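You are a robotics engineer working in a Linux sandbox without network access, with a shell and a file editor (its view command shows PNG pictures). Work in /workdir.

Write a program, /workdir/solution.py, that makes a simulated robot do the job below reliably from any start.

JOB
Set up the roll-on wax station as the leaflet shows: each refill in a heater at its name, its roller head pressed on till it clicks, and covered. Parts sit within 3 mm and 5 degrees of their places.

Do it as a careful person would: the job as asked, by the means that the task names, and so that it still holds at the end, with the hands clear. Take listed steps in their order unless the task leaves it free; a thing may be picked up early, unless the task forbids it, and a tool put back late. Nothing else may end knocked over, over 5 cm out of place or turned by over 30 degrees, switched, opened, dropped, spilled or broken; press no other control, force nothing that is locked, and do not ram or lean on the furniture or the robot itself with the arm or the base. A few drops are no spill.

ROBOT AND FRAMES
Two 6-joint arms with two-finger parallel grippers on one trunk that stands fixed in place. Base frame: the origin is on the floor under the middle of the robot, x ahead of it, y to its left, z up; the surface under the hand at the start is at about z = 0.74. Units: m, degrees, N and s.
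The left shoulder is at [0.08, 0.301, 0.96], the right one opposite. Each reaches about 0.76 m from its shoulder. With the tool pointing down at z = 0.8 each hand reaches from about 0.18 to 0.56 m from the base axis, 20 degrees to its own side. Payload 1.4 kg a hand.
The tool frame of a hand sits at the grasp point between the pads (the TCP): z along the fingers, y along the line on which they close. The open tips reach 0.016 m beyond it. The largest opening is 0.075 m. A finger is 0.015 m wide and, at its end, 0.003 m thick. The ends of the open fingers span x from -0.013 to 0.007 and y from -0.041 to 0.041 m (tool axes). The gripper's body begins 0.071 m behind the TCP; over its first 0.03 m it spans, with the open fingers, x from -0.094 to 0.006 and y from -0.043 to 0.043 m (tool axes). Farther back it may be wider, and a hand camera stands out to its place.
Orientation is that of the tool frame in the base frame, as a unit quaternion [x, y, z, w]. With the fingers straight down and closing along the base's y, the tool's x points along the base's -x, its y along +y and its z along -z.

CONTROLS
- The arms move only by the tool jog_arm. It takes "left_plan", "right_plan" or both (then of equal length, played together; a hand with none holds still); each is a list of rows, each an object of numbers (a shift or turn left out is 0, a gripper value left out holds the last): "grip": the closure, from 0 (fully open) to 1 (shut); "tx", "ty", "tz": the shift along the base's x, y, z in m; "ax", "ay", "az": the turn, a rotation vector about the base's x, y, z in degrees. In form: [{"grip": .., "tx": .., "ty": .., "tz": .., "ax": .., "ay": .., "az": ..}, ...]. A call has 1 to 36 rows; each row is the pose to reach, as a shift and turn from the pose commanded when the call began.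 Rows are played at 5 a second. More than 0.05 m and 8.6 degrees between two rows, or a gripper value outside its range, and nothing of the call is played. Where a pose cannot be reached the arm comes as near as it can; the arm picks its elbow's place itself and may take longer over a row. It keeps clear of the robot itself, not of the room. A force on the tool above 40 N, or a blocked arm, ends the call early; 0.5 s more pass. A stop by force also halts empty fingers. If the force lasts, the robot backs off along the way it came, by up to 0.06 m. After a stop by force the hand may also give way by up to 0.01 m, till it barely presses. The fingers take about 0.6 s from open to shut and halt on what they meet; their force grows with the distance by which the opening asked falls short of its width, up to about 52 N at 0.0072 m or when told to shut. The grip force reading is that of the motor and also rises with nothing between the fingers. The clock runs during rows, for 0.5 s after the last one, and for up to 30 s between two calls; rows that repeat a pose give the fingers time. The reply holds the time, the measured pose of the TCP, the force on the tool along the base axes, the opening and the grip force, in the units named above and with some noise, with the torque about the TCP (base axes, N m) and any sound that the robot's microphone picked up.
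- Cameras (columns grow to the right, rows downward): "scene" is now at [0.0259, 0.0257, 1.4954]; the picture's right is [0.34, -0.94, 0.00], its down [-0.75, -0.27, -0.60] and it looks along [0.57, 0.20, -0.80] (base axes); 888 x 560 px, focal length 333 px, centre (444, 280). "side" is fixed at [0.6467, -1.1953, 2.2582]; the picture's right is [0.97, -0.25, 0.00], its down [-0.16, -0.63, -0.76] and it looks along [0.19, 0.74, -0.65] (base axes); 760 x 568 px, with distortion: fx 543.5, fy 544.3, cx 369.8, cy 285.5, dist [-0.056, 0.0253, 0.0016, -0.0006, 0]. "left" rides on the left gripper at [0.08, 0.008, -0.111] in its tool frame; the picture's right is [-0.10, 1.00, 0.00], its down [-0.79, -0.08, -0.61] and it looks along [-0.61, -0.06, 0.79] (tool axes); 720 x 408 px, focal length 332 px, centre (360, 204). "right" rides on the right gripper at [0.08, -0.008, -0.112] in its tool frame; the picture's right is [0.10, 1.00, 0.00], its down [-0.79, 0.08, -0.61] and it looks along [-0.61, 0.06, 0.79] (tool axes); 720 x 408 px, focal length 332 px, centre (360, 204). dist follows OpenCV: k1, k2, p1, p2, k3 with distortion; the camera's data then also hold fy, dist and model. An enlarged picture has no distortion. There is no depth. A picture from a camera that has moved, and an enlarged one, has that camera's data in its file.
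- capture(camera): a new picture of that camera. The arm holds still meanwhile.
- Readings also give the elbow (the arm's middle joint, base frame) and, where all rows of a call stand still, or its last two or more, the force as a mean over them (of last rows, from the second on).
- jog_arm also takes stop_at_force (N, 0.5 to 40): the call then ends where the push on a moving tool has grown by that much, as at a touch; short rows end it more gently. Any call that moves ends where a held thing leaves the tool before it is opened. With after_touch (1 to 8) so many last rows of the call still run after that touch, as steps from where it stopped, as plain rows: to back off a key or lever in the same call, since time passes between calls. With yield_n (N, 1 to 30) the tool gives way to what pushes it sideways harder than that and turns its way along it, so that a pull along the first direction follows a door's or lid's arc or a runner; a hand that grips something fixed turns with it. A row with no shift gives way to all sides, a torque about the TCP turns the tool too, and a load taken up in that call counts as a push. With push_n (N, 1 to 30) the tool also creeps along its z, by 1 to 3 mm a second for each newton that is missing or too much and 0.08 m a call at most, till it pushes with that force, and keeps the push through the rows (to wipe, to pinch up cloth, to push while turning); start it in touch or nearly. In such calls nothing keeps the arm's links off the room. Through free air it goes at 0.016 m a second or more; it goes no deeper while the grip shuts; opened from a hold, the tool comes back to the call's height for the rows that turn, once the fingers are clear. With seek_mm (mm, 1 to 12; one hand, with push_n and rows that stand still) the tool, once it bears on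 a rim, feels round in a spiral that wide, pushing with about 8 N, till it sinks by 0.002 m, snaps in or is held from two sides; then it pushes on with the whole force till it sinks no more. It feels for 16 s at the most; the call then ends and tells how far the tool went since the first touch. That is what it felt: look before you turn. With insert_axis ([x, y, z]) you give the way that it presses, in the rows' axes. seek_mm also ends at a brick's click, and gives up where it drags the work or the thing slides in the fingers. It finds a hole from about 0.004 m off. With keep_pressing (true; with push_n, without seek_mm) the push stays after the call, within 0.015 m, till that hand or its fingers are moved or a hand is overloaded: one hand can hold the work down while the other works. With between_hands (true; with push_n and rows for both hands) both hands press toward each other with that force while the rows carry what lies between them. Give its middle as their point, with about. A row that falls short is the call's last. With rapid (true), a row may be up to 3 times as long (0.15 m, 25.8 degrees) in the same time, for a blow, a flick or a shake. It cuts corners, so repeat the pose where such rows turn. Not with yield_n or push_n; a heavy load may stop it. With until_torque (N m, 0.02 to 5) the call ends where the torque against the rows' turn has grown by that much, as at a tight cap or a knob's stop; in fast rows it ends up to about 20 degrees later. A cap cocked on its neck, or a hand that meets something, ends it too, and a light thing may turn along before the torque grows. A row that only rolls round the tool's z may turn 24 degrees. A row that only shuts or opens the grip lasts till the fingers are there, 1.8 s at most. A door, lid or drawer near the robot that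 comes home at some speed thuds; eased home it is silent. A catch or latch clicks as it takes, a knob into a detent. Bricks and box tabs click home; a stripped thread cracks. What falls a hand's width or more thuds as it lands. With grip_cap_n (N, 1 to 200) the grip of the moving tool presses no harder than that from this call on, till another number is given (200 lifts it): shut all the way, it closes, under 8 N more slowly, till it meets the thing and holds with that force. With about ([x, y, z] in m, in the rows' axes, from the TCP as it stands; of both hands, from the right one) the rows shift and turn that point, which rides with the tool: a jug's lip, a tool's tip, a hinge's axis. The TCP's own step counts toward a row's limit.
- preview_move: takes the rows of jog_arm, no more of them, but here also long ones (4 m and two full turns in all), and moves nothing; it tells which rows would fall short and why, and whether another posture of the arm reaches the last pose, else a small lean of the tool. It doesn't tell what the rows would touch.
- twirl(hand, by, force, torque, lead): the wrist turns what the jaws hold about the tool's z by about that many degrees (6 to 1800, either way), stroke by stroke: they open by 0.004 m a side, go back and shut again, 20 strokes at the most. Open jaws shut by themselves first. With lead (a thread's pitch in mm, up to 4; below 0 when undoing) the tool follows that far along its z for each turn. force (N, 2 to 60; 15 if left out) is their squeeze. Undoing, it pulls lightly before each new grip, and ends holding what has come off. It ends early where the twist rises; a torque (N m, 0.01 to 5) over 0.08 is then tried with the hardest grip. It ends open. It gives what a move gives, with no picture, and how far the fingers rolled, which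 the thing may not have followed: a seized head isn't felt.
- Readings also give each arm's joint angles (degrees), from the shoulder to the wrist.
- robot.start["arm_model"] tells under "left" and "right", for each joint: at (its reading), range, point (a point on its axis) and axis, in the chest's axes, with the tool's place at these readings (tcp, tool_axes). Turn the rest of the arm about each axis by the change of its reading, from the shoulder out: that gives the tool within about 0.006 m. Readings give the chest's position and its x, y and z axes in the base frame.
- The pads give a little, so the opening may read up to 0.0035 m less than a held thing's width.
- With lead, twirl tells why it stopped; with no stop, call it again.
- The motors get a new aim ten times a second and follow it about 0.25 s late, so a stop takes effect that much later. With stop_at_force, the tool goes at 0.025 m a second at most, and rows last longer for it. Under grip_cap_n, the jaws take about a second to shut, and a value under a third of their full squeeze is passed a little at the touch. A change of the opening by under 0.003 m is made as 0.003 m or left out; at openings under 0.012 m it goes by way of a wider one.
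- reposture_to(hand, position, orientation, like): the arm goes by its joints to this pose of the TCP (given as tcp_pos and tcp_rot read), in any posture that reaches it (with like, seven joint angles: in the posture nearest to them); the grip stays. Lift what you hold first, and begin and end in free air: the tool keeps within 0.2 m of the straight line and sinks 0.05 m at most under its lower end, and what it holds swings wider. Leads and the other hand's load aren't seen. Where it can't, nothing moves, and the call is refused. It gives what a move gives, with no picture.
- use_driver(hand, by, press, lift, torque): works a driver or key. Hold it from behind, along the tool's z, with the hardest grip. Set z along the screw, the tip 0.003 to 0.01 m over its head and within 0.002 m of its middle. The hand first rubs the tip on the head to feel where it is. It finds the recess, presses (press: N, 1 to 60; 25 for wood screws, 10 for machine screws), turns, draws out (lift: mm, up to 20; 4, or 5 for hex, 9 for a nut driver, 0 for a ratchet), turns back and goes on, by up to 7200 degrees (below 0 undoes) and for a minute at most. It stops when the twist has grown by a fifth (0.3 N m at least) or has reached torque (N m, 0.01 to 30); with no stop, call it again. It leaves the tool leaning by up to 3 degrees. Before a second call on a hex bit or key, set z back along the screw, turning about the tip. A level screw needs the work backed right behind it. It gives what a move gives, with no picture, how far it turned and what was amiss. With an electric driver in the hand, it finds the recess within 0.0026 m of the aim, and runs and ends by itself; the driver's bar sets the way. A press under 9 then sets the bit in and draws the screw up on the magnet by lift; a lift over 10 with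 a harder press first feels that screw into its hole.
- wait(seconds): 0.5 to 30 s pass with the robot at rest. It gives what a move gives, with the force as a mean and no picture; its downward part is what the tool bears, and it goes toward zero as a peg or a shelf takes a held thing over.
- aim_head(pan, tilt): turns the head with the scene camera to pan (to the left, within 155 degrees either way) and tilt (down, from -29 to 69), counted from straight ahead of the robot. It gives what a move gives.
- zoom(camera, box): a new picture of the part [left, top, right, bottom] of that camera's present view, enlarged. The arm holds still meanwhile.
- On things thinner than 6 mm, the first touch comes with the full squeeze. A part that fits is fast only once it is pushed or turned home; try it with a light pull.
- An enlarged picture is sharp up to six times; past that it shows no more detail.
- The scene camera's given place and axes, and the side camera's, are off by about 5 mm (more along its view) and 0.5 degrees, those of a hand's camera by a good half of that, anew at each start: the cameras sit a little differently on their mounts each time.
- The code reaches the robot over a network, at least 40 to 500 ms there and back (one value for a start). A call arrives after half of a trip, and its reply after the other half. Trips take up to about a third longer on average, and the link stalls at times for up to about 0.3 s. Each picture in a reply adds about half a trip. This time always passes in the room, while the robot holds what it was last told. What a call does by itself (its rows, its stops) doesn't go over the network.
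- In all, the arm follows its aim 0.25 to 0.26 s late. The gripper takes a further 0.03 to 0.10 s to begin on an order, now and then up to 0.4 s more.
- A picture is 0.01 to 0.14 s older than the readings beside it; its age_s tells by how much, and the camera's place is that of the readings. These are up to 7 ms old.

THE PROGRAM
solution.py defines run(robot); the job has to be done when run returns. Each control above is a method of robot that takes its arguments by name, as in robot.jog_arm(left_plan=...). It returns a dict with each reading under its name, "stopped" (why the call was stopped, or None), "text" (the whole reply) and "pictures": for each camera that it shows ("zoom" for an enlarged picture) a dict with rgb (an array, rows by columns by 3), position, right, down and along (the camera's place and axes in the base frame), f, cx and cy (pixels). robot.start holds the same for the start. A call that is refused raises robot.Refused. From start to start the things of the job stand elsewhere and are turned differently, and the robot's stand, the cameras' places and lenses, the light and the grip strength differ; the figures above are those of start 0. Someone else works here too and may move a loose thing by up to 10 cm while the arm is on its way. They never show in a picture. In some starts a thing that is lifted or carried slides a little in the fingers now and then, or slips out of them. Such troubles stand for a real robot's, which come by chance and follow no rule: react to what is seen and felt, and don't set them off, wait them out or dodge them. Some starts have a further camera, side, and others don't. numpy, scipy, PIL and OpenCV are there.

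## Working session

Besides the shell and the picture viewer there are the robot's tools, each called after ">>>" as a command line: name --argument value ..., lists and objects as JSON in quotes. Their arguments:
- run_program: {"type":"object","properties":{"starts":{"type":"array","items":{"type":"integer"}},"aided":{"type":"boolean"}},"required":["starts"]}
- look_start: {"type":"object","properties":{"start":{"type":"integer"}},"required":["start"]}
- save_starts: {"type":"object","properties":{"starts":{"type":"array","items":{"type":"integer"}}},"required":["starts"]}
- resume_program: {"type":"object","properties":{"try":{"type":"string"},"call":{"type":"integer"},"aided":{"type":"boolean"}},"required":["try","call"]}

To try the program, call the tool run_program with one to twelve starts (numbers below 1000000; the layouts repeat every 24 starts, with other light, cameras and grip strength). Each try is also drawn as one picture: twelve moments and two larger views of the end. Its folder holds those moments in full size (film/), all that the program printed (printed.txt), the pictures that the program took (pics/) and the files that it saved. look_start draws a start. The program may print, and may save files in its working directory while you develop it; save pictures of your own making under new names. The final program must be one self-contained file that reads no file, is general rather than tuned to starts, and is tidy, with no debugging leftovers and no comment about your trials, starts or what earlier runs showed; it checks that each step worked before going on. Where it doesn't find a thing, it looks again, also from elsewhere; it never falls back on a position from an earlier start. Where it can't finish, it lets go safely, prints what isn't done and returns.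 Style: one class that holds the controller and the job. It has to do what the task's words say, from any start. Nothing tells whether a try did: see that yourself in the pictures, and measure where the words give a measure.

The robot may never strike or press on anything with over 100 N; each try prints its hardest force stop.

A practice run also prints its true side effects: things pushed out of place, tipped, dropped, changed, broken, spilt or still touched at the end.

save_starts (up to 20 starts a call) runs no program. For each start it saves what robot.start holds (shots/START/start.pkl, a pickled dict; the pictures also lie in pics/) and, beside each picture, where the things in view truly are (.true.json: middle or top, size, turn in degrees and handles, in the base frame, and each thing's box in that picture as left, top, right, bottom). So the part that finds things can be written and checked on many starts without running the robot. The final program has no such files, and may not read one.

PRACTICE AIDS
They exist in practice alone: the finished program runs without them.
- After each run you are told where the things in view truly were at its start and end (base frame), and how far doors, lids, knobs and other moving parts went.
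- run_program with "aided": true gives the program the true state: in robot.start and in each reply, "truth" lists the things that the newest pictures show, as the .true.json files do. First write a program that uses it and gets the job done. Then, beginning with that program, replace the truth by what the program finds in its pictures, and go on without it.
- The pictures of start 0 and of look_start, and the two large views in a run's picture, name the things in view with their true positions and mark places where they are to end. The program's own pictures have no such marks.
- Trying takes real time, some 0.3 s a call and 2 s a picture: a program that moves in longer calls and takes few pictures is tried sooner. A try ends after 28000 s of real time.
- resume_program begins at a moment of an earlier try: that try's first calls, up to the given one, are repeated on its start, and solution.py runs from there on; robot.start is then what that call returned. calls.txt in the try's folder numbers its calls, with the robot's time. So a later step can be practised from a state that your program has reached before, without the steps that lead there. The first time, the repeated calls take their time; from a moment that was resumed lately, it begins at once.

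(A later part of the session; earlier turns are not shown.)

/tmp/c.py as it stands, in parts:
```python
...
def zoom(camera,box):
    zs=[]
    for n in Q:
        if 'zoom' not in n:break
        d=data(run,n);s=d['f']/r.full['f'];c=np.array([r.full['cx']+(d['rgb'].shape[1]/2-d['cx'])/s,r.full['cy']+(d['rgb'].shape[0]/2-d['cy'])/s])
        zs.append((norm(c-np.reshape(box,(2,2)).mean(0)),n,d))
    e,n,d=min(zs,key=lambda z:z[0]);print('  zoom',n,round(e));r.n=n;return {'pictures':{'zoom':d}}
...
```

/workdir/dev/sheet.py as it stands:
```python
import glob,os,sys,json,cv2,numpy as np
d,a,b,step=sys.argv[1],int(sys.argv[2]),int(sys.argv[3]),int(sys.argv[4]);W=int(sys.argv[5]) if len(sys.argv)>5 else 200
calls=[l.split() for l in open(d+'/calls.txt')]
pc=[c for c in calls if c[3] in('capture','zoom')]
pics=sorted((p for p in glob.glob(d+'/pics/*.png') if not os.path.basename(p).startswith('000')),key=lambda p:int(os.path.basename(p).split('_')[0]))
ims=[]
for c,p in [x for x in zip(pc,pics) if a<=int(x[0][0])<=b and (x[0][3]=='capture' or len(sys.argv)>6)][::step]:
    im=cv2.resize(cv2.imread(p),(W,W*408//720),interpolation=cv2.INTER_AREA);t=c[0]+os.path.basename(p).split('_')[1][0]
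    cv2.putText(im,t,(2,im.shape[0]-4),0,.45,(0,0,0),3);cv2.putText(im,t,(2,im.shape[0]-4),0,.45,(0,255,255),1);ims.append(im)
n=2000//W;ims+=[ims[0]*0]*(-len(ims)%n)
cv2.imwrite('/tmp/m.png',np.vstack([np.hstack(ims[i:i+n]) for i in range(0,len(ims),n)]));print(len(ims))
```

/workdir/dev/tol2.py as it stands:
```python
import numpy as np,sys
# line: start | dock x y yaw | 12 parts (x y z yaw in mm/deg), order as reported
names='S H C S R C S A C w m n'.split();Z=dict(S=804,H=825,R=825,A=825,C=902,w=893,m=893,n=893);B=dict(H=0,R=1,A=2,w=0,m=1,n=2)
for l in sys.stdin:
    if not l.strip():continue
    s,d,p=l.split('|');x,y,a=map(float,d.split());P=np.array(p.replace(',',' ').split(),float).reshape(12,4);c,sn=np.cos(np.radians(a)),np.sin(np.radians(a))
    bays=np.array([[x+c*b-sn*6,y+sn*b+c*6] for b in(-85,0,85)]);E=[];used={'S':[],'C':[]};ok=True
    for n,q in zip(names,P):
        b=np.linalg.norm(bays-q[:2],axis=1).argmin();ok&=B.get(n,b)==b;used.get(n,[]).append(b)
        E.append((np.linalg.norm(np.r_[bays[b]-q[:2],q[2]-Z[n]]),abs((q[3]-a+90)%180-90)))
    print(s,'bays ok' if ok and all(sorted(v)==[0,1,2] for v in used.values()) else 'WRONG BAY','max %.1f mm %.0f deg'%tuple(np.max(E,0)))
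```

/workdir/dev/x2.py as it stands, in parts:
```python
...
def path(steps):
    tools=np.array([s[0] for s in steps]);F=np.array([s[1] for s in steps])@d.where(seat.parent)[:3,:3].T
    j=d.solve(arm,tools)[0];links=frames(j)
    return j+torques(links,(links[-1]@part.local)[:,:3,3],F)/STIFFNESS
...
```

View /tmp/m.png

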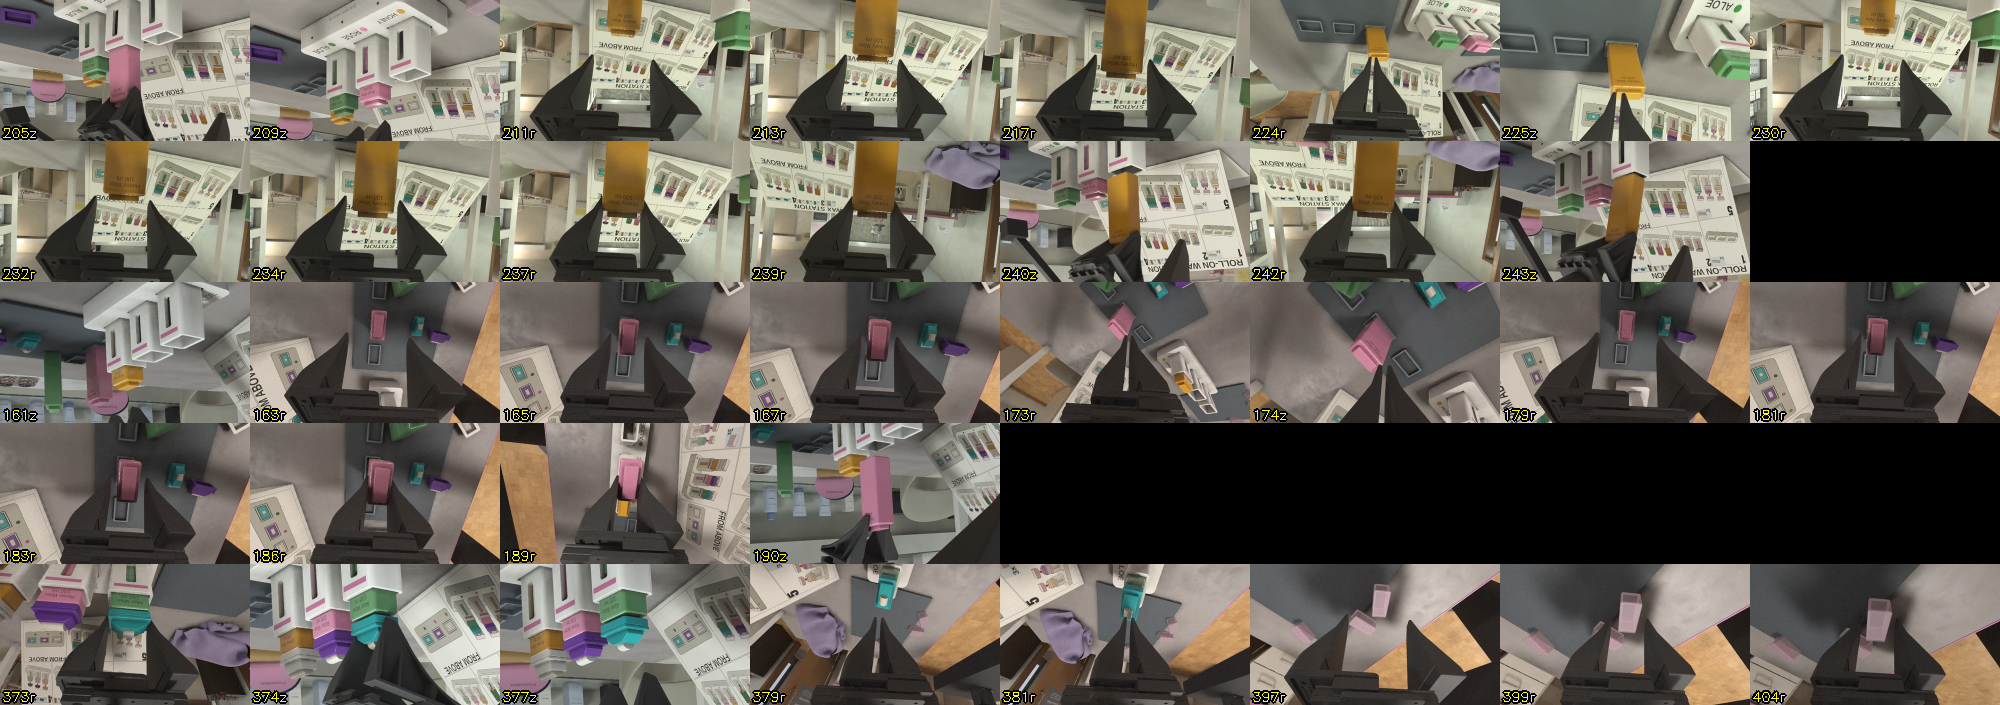

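>>> run_program --starts '[138,140,141,142,143,144]'

```text
start 138: the program ran to its end; ended at 919 s after 478 calls; force stops 0; side effects: none; picture: runs/067_start138/film.png
truly, at the start (base frame, m): wax heater dock middle [0.462, -0.018, 0.759], turned -91.0 degrees; heater sleeve middle [0.302, 0.392, 0.757], turned -103.0 degrees; honey wax refill middle [0.552, -0.243, 0.807], turned -94.0 degrees; roller cover middle [0.406, 0.298, 0.76], turned -120.0 degrees; heater sleeve middle [0.586, 0.396, 0.798], turned 126.0 degrees; rose wax refill middle [0.546, -0.328, 0.807], turned -94.0 degrees; roller cover middle [0.494, 0.259, 0.76], turned 103.0 degrees; heater sleeve middle [0.593, 0.228, 0.798], turned -162.0 degrees; aloe wax refill middle [0.503, -0.41, 0.807], turned 93.0 degrees; roller cover middle [0.422, 0.171, 0.76], turned 173.0 degrees; wide roller head middle [0.364, -0.352, 0.756], turned 49.0 degrees; medium roller head middle [0.448, -0.235, 0.763], turned -94.0 degrees; narrow roller head middle [0.483, -0.3, 0.759], turned -90.0 degrees; right wax station board middle [0.491, -0.324, 0.748], turned -94.0 degrees; left wax station board middle [0.492, 0.281, 0.744], turned -88.0 degrees
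truly, at the end (base frame, m): wax heater dock middle [0.459, -0.022, 0.759], turned -90.0 degrees; heater sleeve middle [0.466, -0.106, 0.804], turned 90.0 degrees; honey wax refill middle [0.465, 0.064, 0.825], turned -90.0 degrees; roller cover middle [0.464, -0.023, 0.902], turned -90.0 degrees; heater sleeve middle [0.465, 0.063, 0.804], turned 90.0 degrees; rose wax refill middle [0.465, -0.023, 0.825], turned -90.0 degrees; roller cover middle [0.465, 0.064, 0.902], turned 90.0 degrees; heater sleeve middle [0.465, -0.022, 0.804], turned 90.0 degrees; aloe wax refill middle [0.466, -0.106, 0.825], turned 90.0 degrees; roller cover middle [0.467, -0.105, 0.903], turned 88.0 degrees; wide roller head middle [0.465, 0.064, 0.893], turned 90.0 degrees; medium roller head middle [0.465, -0.023, 0.893], turned -89.0 degrees; narrow roller head middle [0.467, -0.106, 0.894], turned -91.0 degrees; right wax station board middle [0.491, -0.324, 0.748], turned -94.0 degrees; left wax station board middle [0.492, 0.281, 0.744], turned -88.0 degrees

start 140: the program ran to its end; ended at 987 s after 565 calls; force stops 0; side effects: none; picture: runs/067_start140/film.png
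truly, at the start (base frame, m): wax heater dock middle [0.493, -0.073, 0.759], turned -12.0 degrees; heater sleeve middle [0.29, 0.323, 0.757], turned 101.0 degrees; honey wax refill middle [0.566, -0.246, 0.807], turned -93.0 degrees; roller cover middle [0.482, 0.378, 0.76], turned 153.0 degrees; heater sleeve middle [0.555, 0.317, 0.798], turned 164.0 degrees; rose wax refill middle [0.562, -0.331, 0.807], turned -93.0 degrees; roller cover middle [0.455, 0.274, 0.76], turned 34.0 degrees; heater sleeve middle [0.56, 0.182, 0.798], turned 150.0 degrees; aloe wax refill middle [0.559, -0.415, 0.807], turned -93.0 degrees; roller cover middle [0.43, 0.176, 0.76], turned -63.0 degrees; wide roller head middle [0.489, -0.404, 0.759], turned 142.0 degrees; medium roller head middle [0.403, -0.301, 0.759], turned -86.0 degrees; narrow roller head middle [0.492, -0.327, 0.759], turned 93.0 degrees; left wax station board middle [0.476, 0.282, 0.744], turned -93.0 degrees; right wax station board middle [0.507, -0.328, 0.748], turned -93.0 degrees
truly, at the end (base frame, m): wax heater dock middle [0.493, -0.073, 0.759], turned -12.0 degrees; heater sleeve middle [0.41, -0.048, 0.804], turned 168.0 degrees; honey wax refill middle [0.41, -0.048, 0.825], turned -12.0 degrees; roller cover middle [0.494, -0.067, 0.902], turned 169.0 degrees; heater sleeve middle [0.577, -0.085, 0.804], turned 168.0 degrees; rose wax refill middle [0.495, -0.068, 0.825], turned -12.0 degrees; roller cover middle [0.41, -0.049, 0.902], turned -11.0 degrees; heater sleeve middle [0.494, -0.067, 0.804], turned 168.0 degrees; aloe wax refill middle [0.578, -0.086, 0.825], turned -12.0 degrees; roller cover middle [0.579, -0.086, 0.902], turned 168.0 degrees; wide roller head middle [0.41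, -0.048, 0.893], turned 169.0 degrees; medium roller head middle [0.495, -0.068, 0.893], turned 169.0 degrees; narrow roller head middle [0.578, -0.086, 0.893], turned 168.0 degrees; right wax station board middle [0.507, -0.328, 0.748], turned -93.0 degrees; left wax station board middle [0.476, 0.282, 0.744], turned -93.0 degrees

start 141: the program ran to its end; ended at 969 s after 547 calls; force stops 0; side effects: none; picture: runs/067_start141/film.png
truly, at the start (base frame, m): wax heater dock middle [0.454, -0.017, 0.759], turned 76.0 degrees; heater sleeve middle [0.594, 0.17, 0.798], turned 124.0 degrees; honey wax refill middle [0.559, -0.245, 0.807], turned -97.0 degrees; roller cover middle [0.489, 0.413, 0.76], turned 63.0 degrees; heater sleeve middle [0.576, 0.249, 0.798], turned 79.0 degrees; rose wax refill middle [0.55, -0.33, 0.807], turned -97.0 degrees; roller cover middle [0.494, 0.25, 0.76], turned -73.0 degrees; heater sleeve middle [0.301, 0.308, 0.757], turned -93.0 degrees; aloe wax refill middle [0.458, -0.416, 0.807], turned 61.0 degrees; roller cover middle [0.408, 0.208, 0.76], turned -93.0 degrees; wide roller head middle [0.392, -0.367, 0.759], turned -168.0 degrees; medium roller head middle [0.375, -0.225, 0.752], turned -98.0 degrees; narrow roller head middle [0.445, -0.318, 0.763], turned -97.0 degrees; left wax station board middle [0.494, 0.286, 0.744], turned -93.0 degrees; right wax station board middle [0.495, -0.323, 0.748], turned -97.0 degrees
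truly, at the end (base frame, m): wax heater dock middle [0.454, -0.017, 0.759], turned 76.0 degrees; heater sleeve middle [0.467, 0.066, 0.804], turned 76.0 degrees; honey wax refill middle [0.428, -0.097, 0.825], turned -104.0 degrees; roller cover middle [0.467, 0.066, 0.902], turned 76.0 degrees; heater sleeve middle [0.448, -0.016, 0.804], turned 76.0 degrees; rose wax refill middle [0.448, -0.017, 0.825], turned 76.0 degrees; roller cover middle [0.428, -0.097, 0.902], turned -104.0 degrees; heater sleeve middle [0.428, -0.098, 0.804], turned 76.0 degrees; aloe wax refill middle [0.466, 0.066, 0.825], turned 76.0 degrees; roller cover middle [0.448, -0.017, 0.902], turned -103.0 degrees; wide roller head middle [0.428, -0.097, 0.893], turned 76.0 degrees; medium roller head middle [0.448, -0.017, 0.893], turned 76.0 degrees; narrow roller head middle [0.467, 0.066, 0.893], turned -103.0 degrees; right wax station board middle [0.495, -0.323, 0.748], turned -97.0 degrees; left wax station board middle [0.494, 0.286, 0.744], turned -93.0 degrees

start 142: the program ran to its end; ended at 1279 s after 570 calls; force stops 0; side effects: none; picture: runs/067_start142/film.png
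truly, at the start (base frame, m): wax heater dock middle [0.53, -0.079, 0.759], turned 5.0 degrees; heater sleeve middle [0.544, 0.442, 0.757], turned 19.0 degrees; honey wax refill middle [0.551, -0.287, 0.807], turned -121.0 degrees; roller cover middle [0.511, 0.317, 0.76], turned -92.0 degrees; heater sleeve middle [0.663, 0.199, 0.798], turned -57.0 degrees; rose wax refill middle [0.588, -0.372, 0.807], turned -93.0 degrees; roller cover middle [0.449, 0.299, 0.76], turned 98.0 degrees; heater sleeve middle [0.483, 0.224, 0.798], turned 49.0 degrees; aloe wax refill middle [0.52, -0.466, 0.807], turned 138.0 degrees; roller cover middle [0.472, 0.136, 0.76], turned 161.0 degrees; wide roller head middle [0.396, -0.477, 0.756], turned 9.0 degrees; medium roller head middle [0.404, -0.276, 0.754], turned -176.0 degrees; narrow roller head middle [0.425, -0.328, 0.759], turned -126.0 degrees; right wax station board middle [0.533, -0.369, 0.748], turned -93.0 degrees; left wax station board middle [0.557, 0.23, 0.744], turned -92.0 degrees
truly, at the end (base frame, m): wax heater dock middle [0.53, -0.079, 0.759], turned 5.0 degrees; heater sleeve middle [0.444, -0.08, 0.804], turned -175.0 degrees; honey wax refill middle [0.444, -0.08, 0.825], turned -175.0 degrees; roller cover middle [0.444, -0.079, 0.902], turned 5.0 degrees; heater sleeve middle [0.53, -0.073, 0.804], turned 4.0 degrees; rose wax refill middle [0.531, -0.072, 0.825], turned 4.0 degrees; roller cover middle [0.616, -0.067, 0.903], turned 4.0 degrees; heater sleeve middle [0.615, -0.067, 0.804], turned 4.0 degrees; aloe wax refill middle [0.615, -0.068, 0.825], turned -176.0 degrees; roller cover middle [0.53, -0.072, 0.902], turned -175.0 degrees; wide roller head middle [0.444, -0.08, 0.893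], turned -176.0 degrees; medium roller head middle [0.531, -0.072, 0.893], turned 5.0 degrees; narrow roller head middle [0.616, -0.067, 0.894], turned 4.0 degrees; right wax station board middle [0.534, -0.369, 0.748], turned -94.0 degrees; left wax station board middle [0.557, 0.23, 0.744], turned -92.0 degrees
truly, parts that move: nail bar stool seat turns from 0 (shut) to 360 (open) degrees: 0 at the start, 0 to 0 on the way, 0 at the end

start 143: the program ran to its end; ended at 965 s after 507 calls; force stops 0; side effects: none; picture: runs/067_start143/film.png
truly, at the start (base frame, m): wax heater dock middle [0.493, 0.046, 0.759], turned -153.0 degrees; heater sleeve middle [0.609, 0.418, 0.798], turned 118.0 degrees; honey wax refill middle [0.573, -0.196, 0.807], turned -18.0 degrees; roller cover middle [0.501, 0.456, 0.758], turned -45.0 degrees; heater sleeve middle [0.646, 0.195, 0.798], turned -169.0 degrees; rose wax refill middle [0.541, -0.305, 0.807], turned 140.0 degrees; roller cover middle [0.489, 0.308, 0.76], turned -82.0 degrees; heater sleeve middle [0.423, 0.382, 0.798], turned 137.0 degrees; aloe wax refill middle [0.613, -0.323, 0.807], turned -90.0 degrees; roller cover middle [0.465, 0.24, 0.76], turned -112.0 degrees; wide roller head middle [0.436, -0.332, 0.757], turned 124.0 degrees; medium roller head middle [0.48, -0.183, 0.759], turned 86.0 degrees; narrow roller head middle [0.384, -0.197, 0.751], turned -109.0 degrees; left wax station board middle [0.539, 0.315, 0.744], turned -82.0 degrees; right wax station board middle [0.558, -0.238, 0.748], turned -90.0 degrees
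truly, at the end (base frame, m): wax heater dock middle [0.493, 0.046, 0.759], turned -153.0 degrees; heater sleeve middle [0.496, 0.042, 0.804], turned 27.0 degrees; honey wax refill middle [0.571, 0.079, 0.825], turned 26.0 degrees; roller cover middle [0.419, 0.003, 0.902], turned -153.0 degrees; heater sleeve middle [0.419, 0.003, 0.804], turned -154.0 degrees; rose wax refill middle [0.496, 0.042, 0.825], turned -153.0 degrees; roller cover middle [0.497, 0.043, 0.902], turned -153.0 degrees; heater sleeve middle [0.571, 0.079, 0.804], turned -154.0 degrees; aloe wax refill middle [0.419, 0.003, 0.825], turned 26.0 degrees; roller cover middle [0.571, 0.08, 0.902], turned -153.0 degrees; wide roller head middle [0.571, 0.079, 0.893], turned 27.0 degrees; medium roller head middle [0.496, 0.042, 0.893], turned -153.0 degrees; narrow roller head middle [0.419, 0.003, 0.893], turned 27.0 degrees; left wax station board middle [0.539, 0.315, 0.744], turned -82.0 degrees; right wax station board middle [0.558, -0.238, 0.748], turned -90.0 degrees
truly, parts that move: nail bar stool seat turns from 0 (shut) to 360 (open) degrees: 0 at the start, 0 to 0 on the way, 0 at the end

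start 144: the program ran to its end; ended at 1215 s after 590 calls; force stops 0; side effects: none; picture: runs/067_start144/film.png
truly, at the start (base frame, m): wax heater dock middle [0.486, 0.042, 0.759], turned -8.0 degrees; heater sleeve middle [0.493, 0.363, 0.798], turned -71.0 degrees; honey wax refill middle [0.501, -0.137, 0.807], turned -88.0 degrees; roller cover middle [0.362, 0.498, 0.76], turned -136.0 degrees; heater sleeve middle [0.39, 0.268, 0.798], turned -162.0 degrees; rose wax refill middle [0.547, -0.212, 0.807], turned -93.0 degrees; roller cover middle [0.36, 0.444, 0.76], turned 39.0 degrees; heater sleeve middle [0.581, 0.348, 0.798], turned 172.0 degrees; aloe wax refill middle [0.491, -0.288, 0.807], turned -84.0 degrees; roller cover middle [0.413, 0.35, 0.76], turned -91.0 degrees; wide roller head middle [0.343, -0.241, 0.751], turned 76.0 degrees; medium roller head middle [0.395, -0.14, 0.759], turned 75.0 degrees; narrow roller head middle [0.451, -0.196, 0.759], turned 83.0 degrees; right wax station board middle [0.492, -0.209, 0.748], turned -93.0 degrees; left wax station board middle [0.475, 0.403, 0.744], turned -80.0 degrees
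truly, at the end (base frame, m): wax heater dock middle [0.486, 0.042, 0.759], turned -8.0 degrees; heater sleeve middle [0.487, 0.047, 0.804], turned -8.0 degrees; honey wax refill middle [0.403, 0.059, 0.825], turned -7.0 degrees; roller cover middle [0.403, 0.06, 0.902], turned 173.0 degrees; heater sleeve middle [0.571, 0.035, 0.804], turned 172.0 degrees; rose wax refill middle [0.487, 0.047, 0.825], turned -8.0 degrees; roller cover middle [0.571, 0.035, 0.902], turned -7.0 degrees; heater sleeve middle [0.403, 0.059, 0.804], turned 173.0 degrees; aloe wax refill middle [0.571, 0.035, 0.825], turned -8.0 degrees; roller cover middle [0.487, 0.047, 0.902], turned -7.0 degrees; wide roller head middle [0.403, 0.059, 0.893], turned 173.0 degrees; medium roller head middle [0.487, 0.047, 0.893], turned 172.0 degrees; narrow roller head middle [0.571, 0.035, 0.893], turned 173.0 degrees; left wax station board middle [0.475, 0.403, 0.744], turned -80.0 degrees; right wax station board middle [0.492, -0.209, 0.748], turned -93.0 degrees
```

```bash
cd /workdir; cmp solution.py dev/bak/final_064.py && cmp solution.py runs/067_start144/solution.py && echo same; python3 dev/tol2.py <<'E'
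138|459 -22 -90|466 -106 804 90,465 64 825 -90,464 -23 902 -90,465 63 804 90,465 -23 825 -90,465 64 902 90,465 -22 804 90,466 -106 825 90,467 -105 903 88,465 64 893 90,465 -23 893 -89,467 -106 894 -91
140|493 -73 -12|410 -48 804 168,410 -48 825 -12,494 -67 902 169,577 -85 804 168,495 -68 825 -12,410 -49 902 -11,494 -67 804 168,578 -86 825 -12,579 -86 902 168,410 -48 893 169,495 -68 893 169,578 -86 893 168
141|454 -17 76|467 66 804 76,428 -97 825 -104,467 66 902 76,448 -16 804 76,448 -17 825 76,428 -97 902 -104,428 -98 804 76,466 66 825 76,448 -17 902 -103,428 -97 893 76,448 -17 893 76,467 66 893 -103
142|530 -79 5|444 -80 804 -175,444 -80 825 -175,444 -79 902 5,530 -73 804 4,531 -72 825 4,616 -67 903 4,615 -67 804 4,615 -68 825 -176,530 -72 902 -175,444 -80 893 -176,531 -72 893 5,616 -67 894 4
143|493 46 -153|496 42 804 27,571 79 825 26,419 3 902 -153,419 3 804 -154,496 42 825 -153,497 43 902 -153,571 79 804 -154,419 3 825 26,571 80 902 -153,571 79 893 27,496 42 893 -153,419 3 893 27
144|486 42 -8|487 47 804 -8,403 59 825 -7,403 60 902 173,571 35 804 172,487 47 825 -8,571 35 902 -7,403 59 804 173,571 35 825 -8,487 47 902 -7,403 59 893 173,487 47 893 172,571 35 893 173
E
for s in 138 140 141 142 143 144; do echo $s reposture at: $(grep reposture runs/067_start$s/calls.txt | cut -d' ' -f1) printed: $(wc -c < runs/067_start$s/printed.txt); done
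```

```text
same
138 bays ok max 3.0 mm 2 deg
140 bays ok max 2.0 mm 1 deg
141 bays ok max 2.9 mm 1 deg
142 bays ok max 2.5 mm 1 deg
143 bays ok max 2.7 mm 1 deg
144 bays ok max 1.1 mm 1 deg
138 reposture at: printed: 0
140 reposture at: printed: 0
141 reposture at: printed: 0
142 reposture at: printed: 0
143 reposture at: printed: 0
144 reposture at: 423 printed: 0
```

```bash
cd /workdir; grep -n "open(\|pickle\|truth\|import \|print(\|^class \|^def run" solution.py; grep -n -i "start [0-9]\|trial\|debug\|todo" solution.py; python3 -m pyflakes solution.py 2>&1 | head -5
```

```text
6:from contextlib import suppress
7:from functools import lru_cache
8:from types import SimpleNamespace as Record
10:import cv2
11:import numpy as np
12:from numpy import radians
13:from numpy.linalg import inv, norm
14:from scipy.spatial import ConvexHull
15:from scipy.spatial.transform import Rotation
717:class Setback(Exception):
721:class WaxStation:
2029:            print(f"Stopped, since {trouble}.")
2036:                print(f"Not done at the {kinds[1].split()[0]} bay: {', '.join(kinds[len(stack):])}.")
2039:def run(robot):
578:            trials = np.linalg.cholesky(leeway) @ draws
579:            moves = slopes @ trials
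584:                view = view @ twist(trials[:, np.argmax(found.mean(0) * (1 - 0.004 * (draws ** 2).sum(0)))])
python3.13: No module named pyflakes
```

```bash
cd /workdir; python3 - <<'E'
import glob,re
for d in sorted(glob.glob('/workdir/runs/06[67]_start*')):
    s=''.join(l.split()[3][0] for l in open(d+'/calls.txt'))
    print(d[-3:],[(m.start()+1,len(m.group(1)),m.group(2)) for m in re.finditer(r'cjc(j{8,})(.)',s)])
E
python3 dev/sheet.py runs/067_start144 385 450 1 250 z
```

```text
133 [(299, 10, 'c'), (361, 10, 'c'), (420, 8, 'c')]
134 [(279, 9, 'c'), (338, 9, 'c'), (379, 13, 'r')]
135 [(371, 12, 'z'), (397, 11, 'c'), (439, 9, 'c'), (504, 11, 'c')]
136 [(265, 10, 'c'), (380, 9, 'c')]
137 [(305, 11, 'c'), (366, 8, 'c'), (428, 10, 'c')]
139 [(294, 14, 'c'), (354, 9, 'c'), (432, 8, 'c')]
138 [(274, 9, 'c'), (318, 10, 'c'), (381, 8, 'c')]
140 [(275, 12, 'z'), (301, 10, 'c'), (415, 14, 'c')]
141 [(313, 11, 'c'), (385, 12, 'c'), (446, 9, 'c')]
142 [(310, 8, 'c'), (387, 9, 'c'), (441, 10, 'c')]
143 [(271, 10, 'c'), (348, 8, 'c'), (409, 10, 'c')]
144 [(319, 9, 'c'), (381, 14, 'c')]
24
```

View /tmp/m.png

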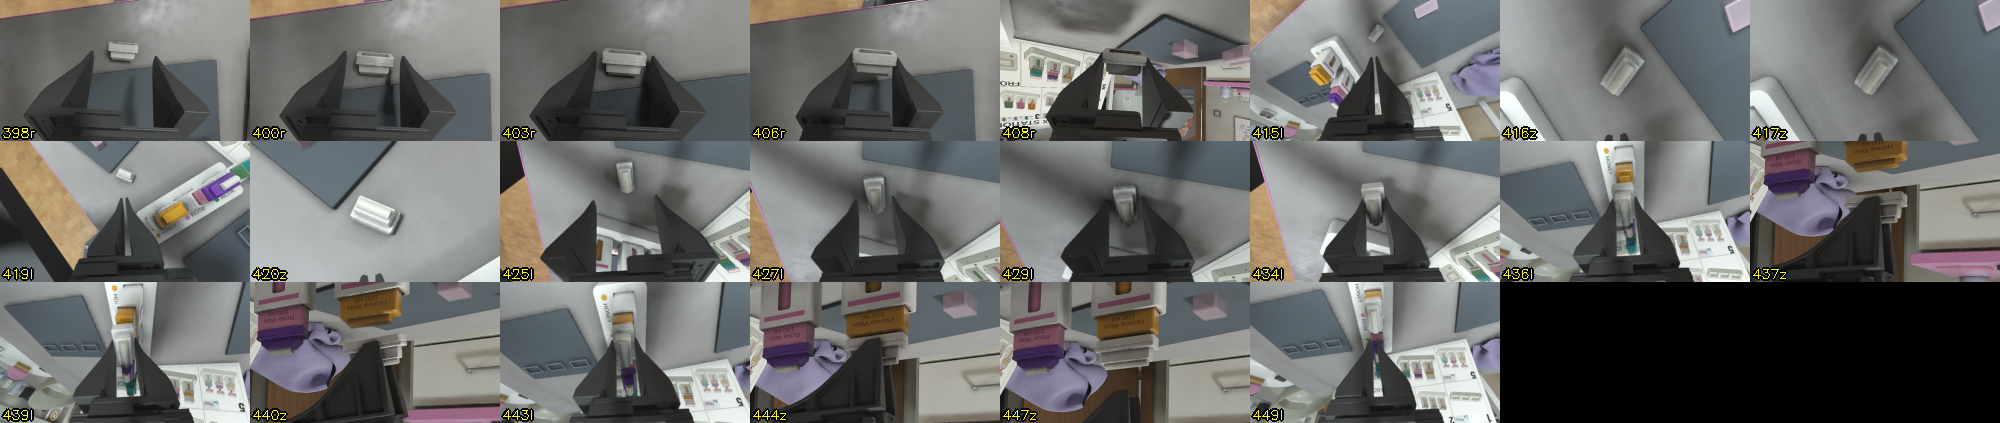

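```bash
cd /workdir; python3 - <<'E'
import glob,re,os,cv2,numpy as np
ims=[]
for d in sorted(glob.glob('/workdir/runs/06[67]_start*'),key=lambda d:d[-3:]):
    s=''.join(l.split()[3][0] for l in open(d+'/calls.txt'))
    if d[-3:] in('136','140','144'): print(d[-3:],[(m.start()+1,len(m.group(1)),m.group(2)) for m in re.finditer(r'cjc(j{6,})(.{0,6})',s)])
    z=sorted(glob.glob(d+'/pics/*zoom.png'),key=lambda p:int(os.path.basename(p).split('_')[0]))[-2]
    im=cv2.resize(cv2.imread(z),(480,272),interpolation=cv2.INTER_AREA);cv2.putText(im,d[-3:],(3,18),0,.6,(0,0,255),2);ims.append(im)
cv2.imwrite('/tmp/m.png',np.vstack([np.hstack(ims[i:i+4]) for i in range(0,12,4)]))
E
```

```text
136 [(229, 6, 'zjczjc'), (265, 10, 'cjcjjj'), (324, 7, 'cjcjcj'), (380, 9, 'cjcjcj')]
140 [(275, 12, 'zjczjc'), (301, 10, 'cjcjcj'), (361, 7, 'cjcjjj'), (415, 14, 'cjcjjj')]
144 [(205, 6, 'cjczjc'), (319, 9, 'cjcjjj'), (381, 14, 'cjcjjc'), (406, 6, 'czzjcz'), (449, 7, 'cjcjjc')]
```

View /tmp/m.png

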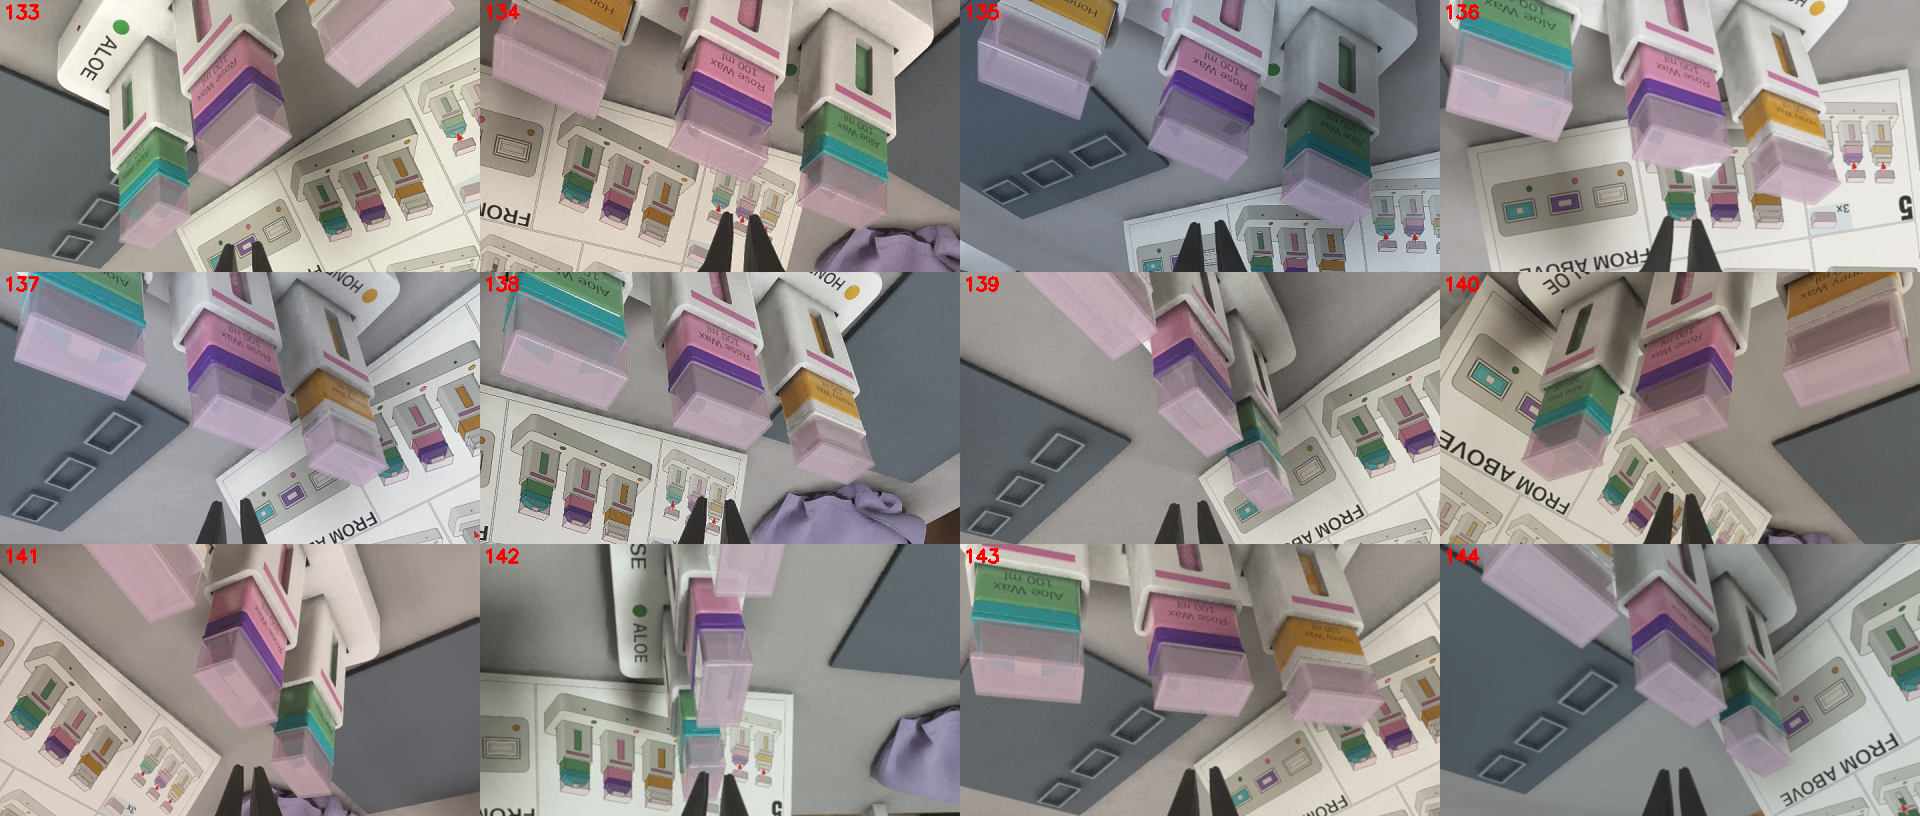

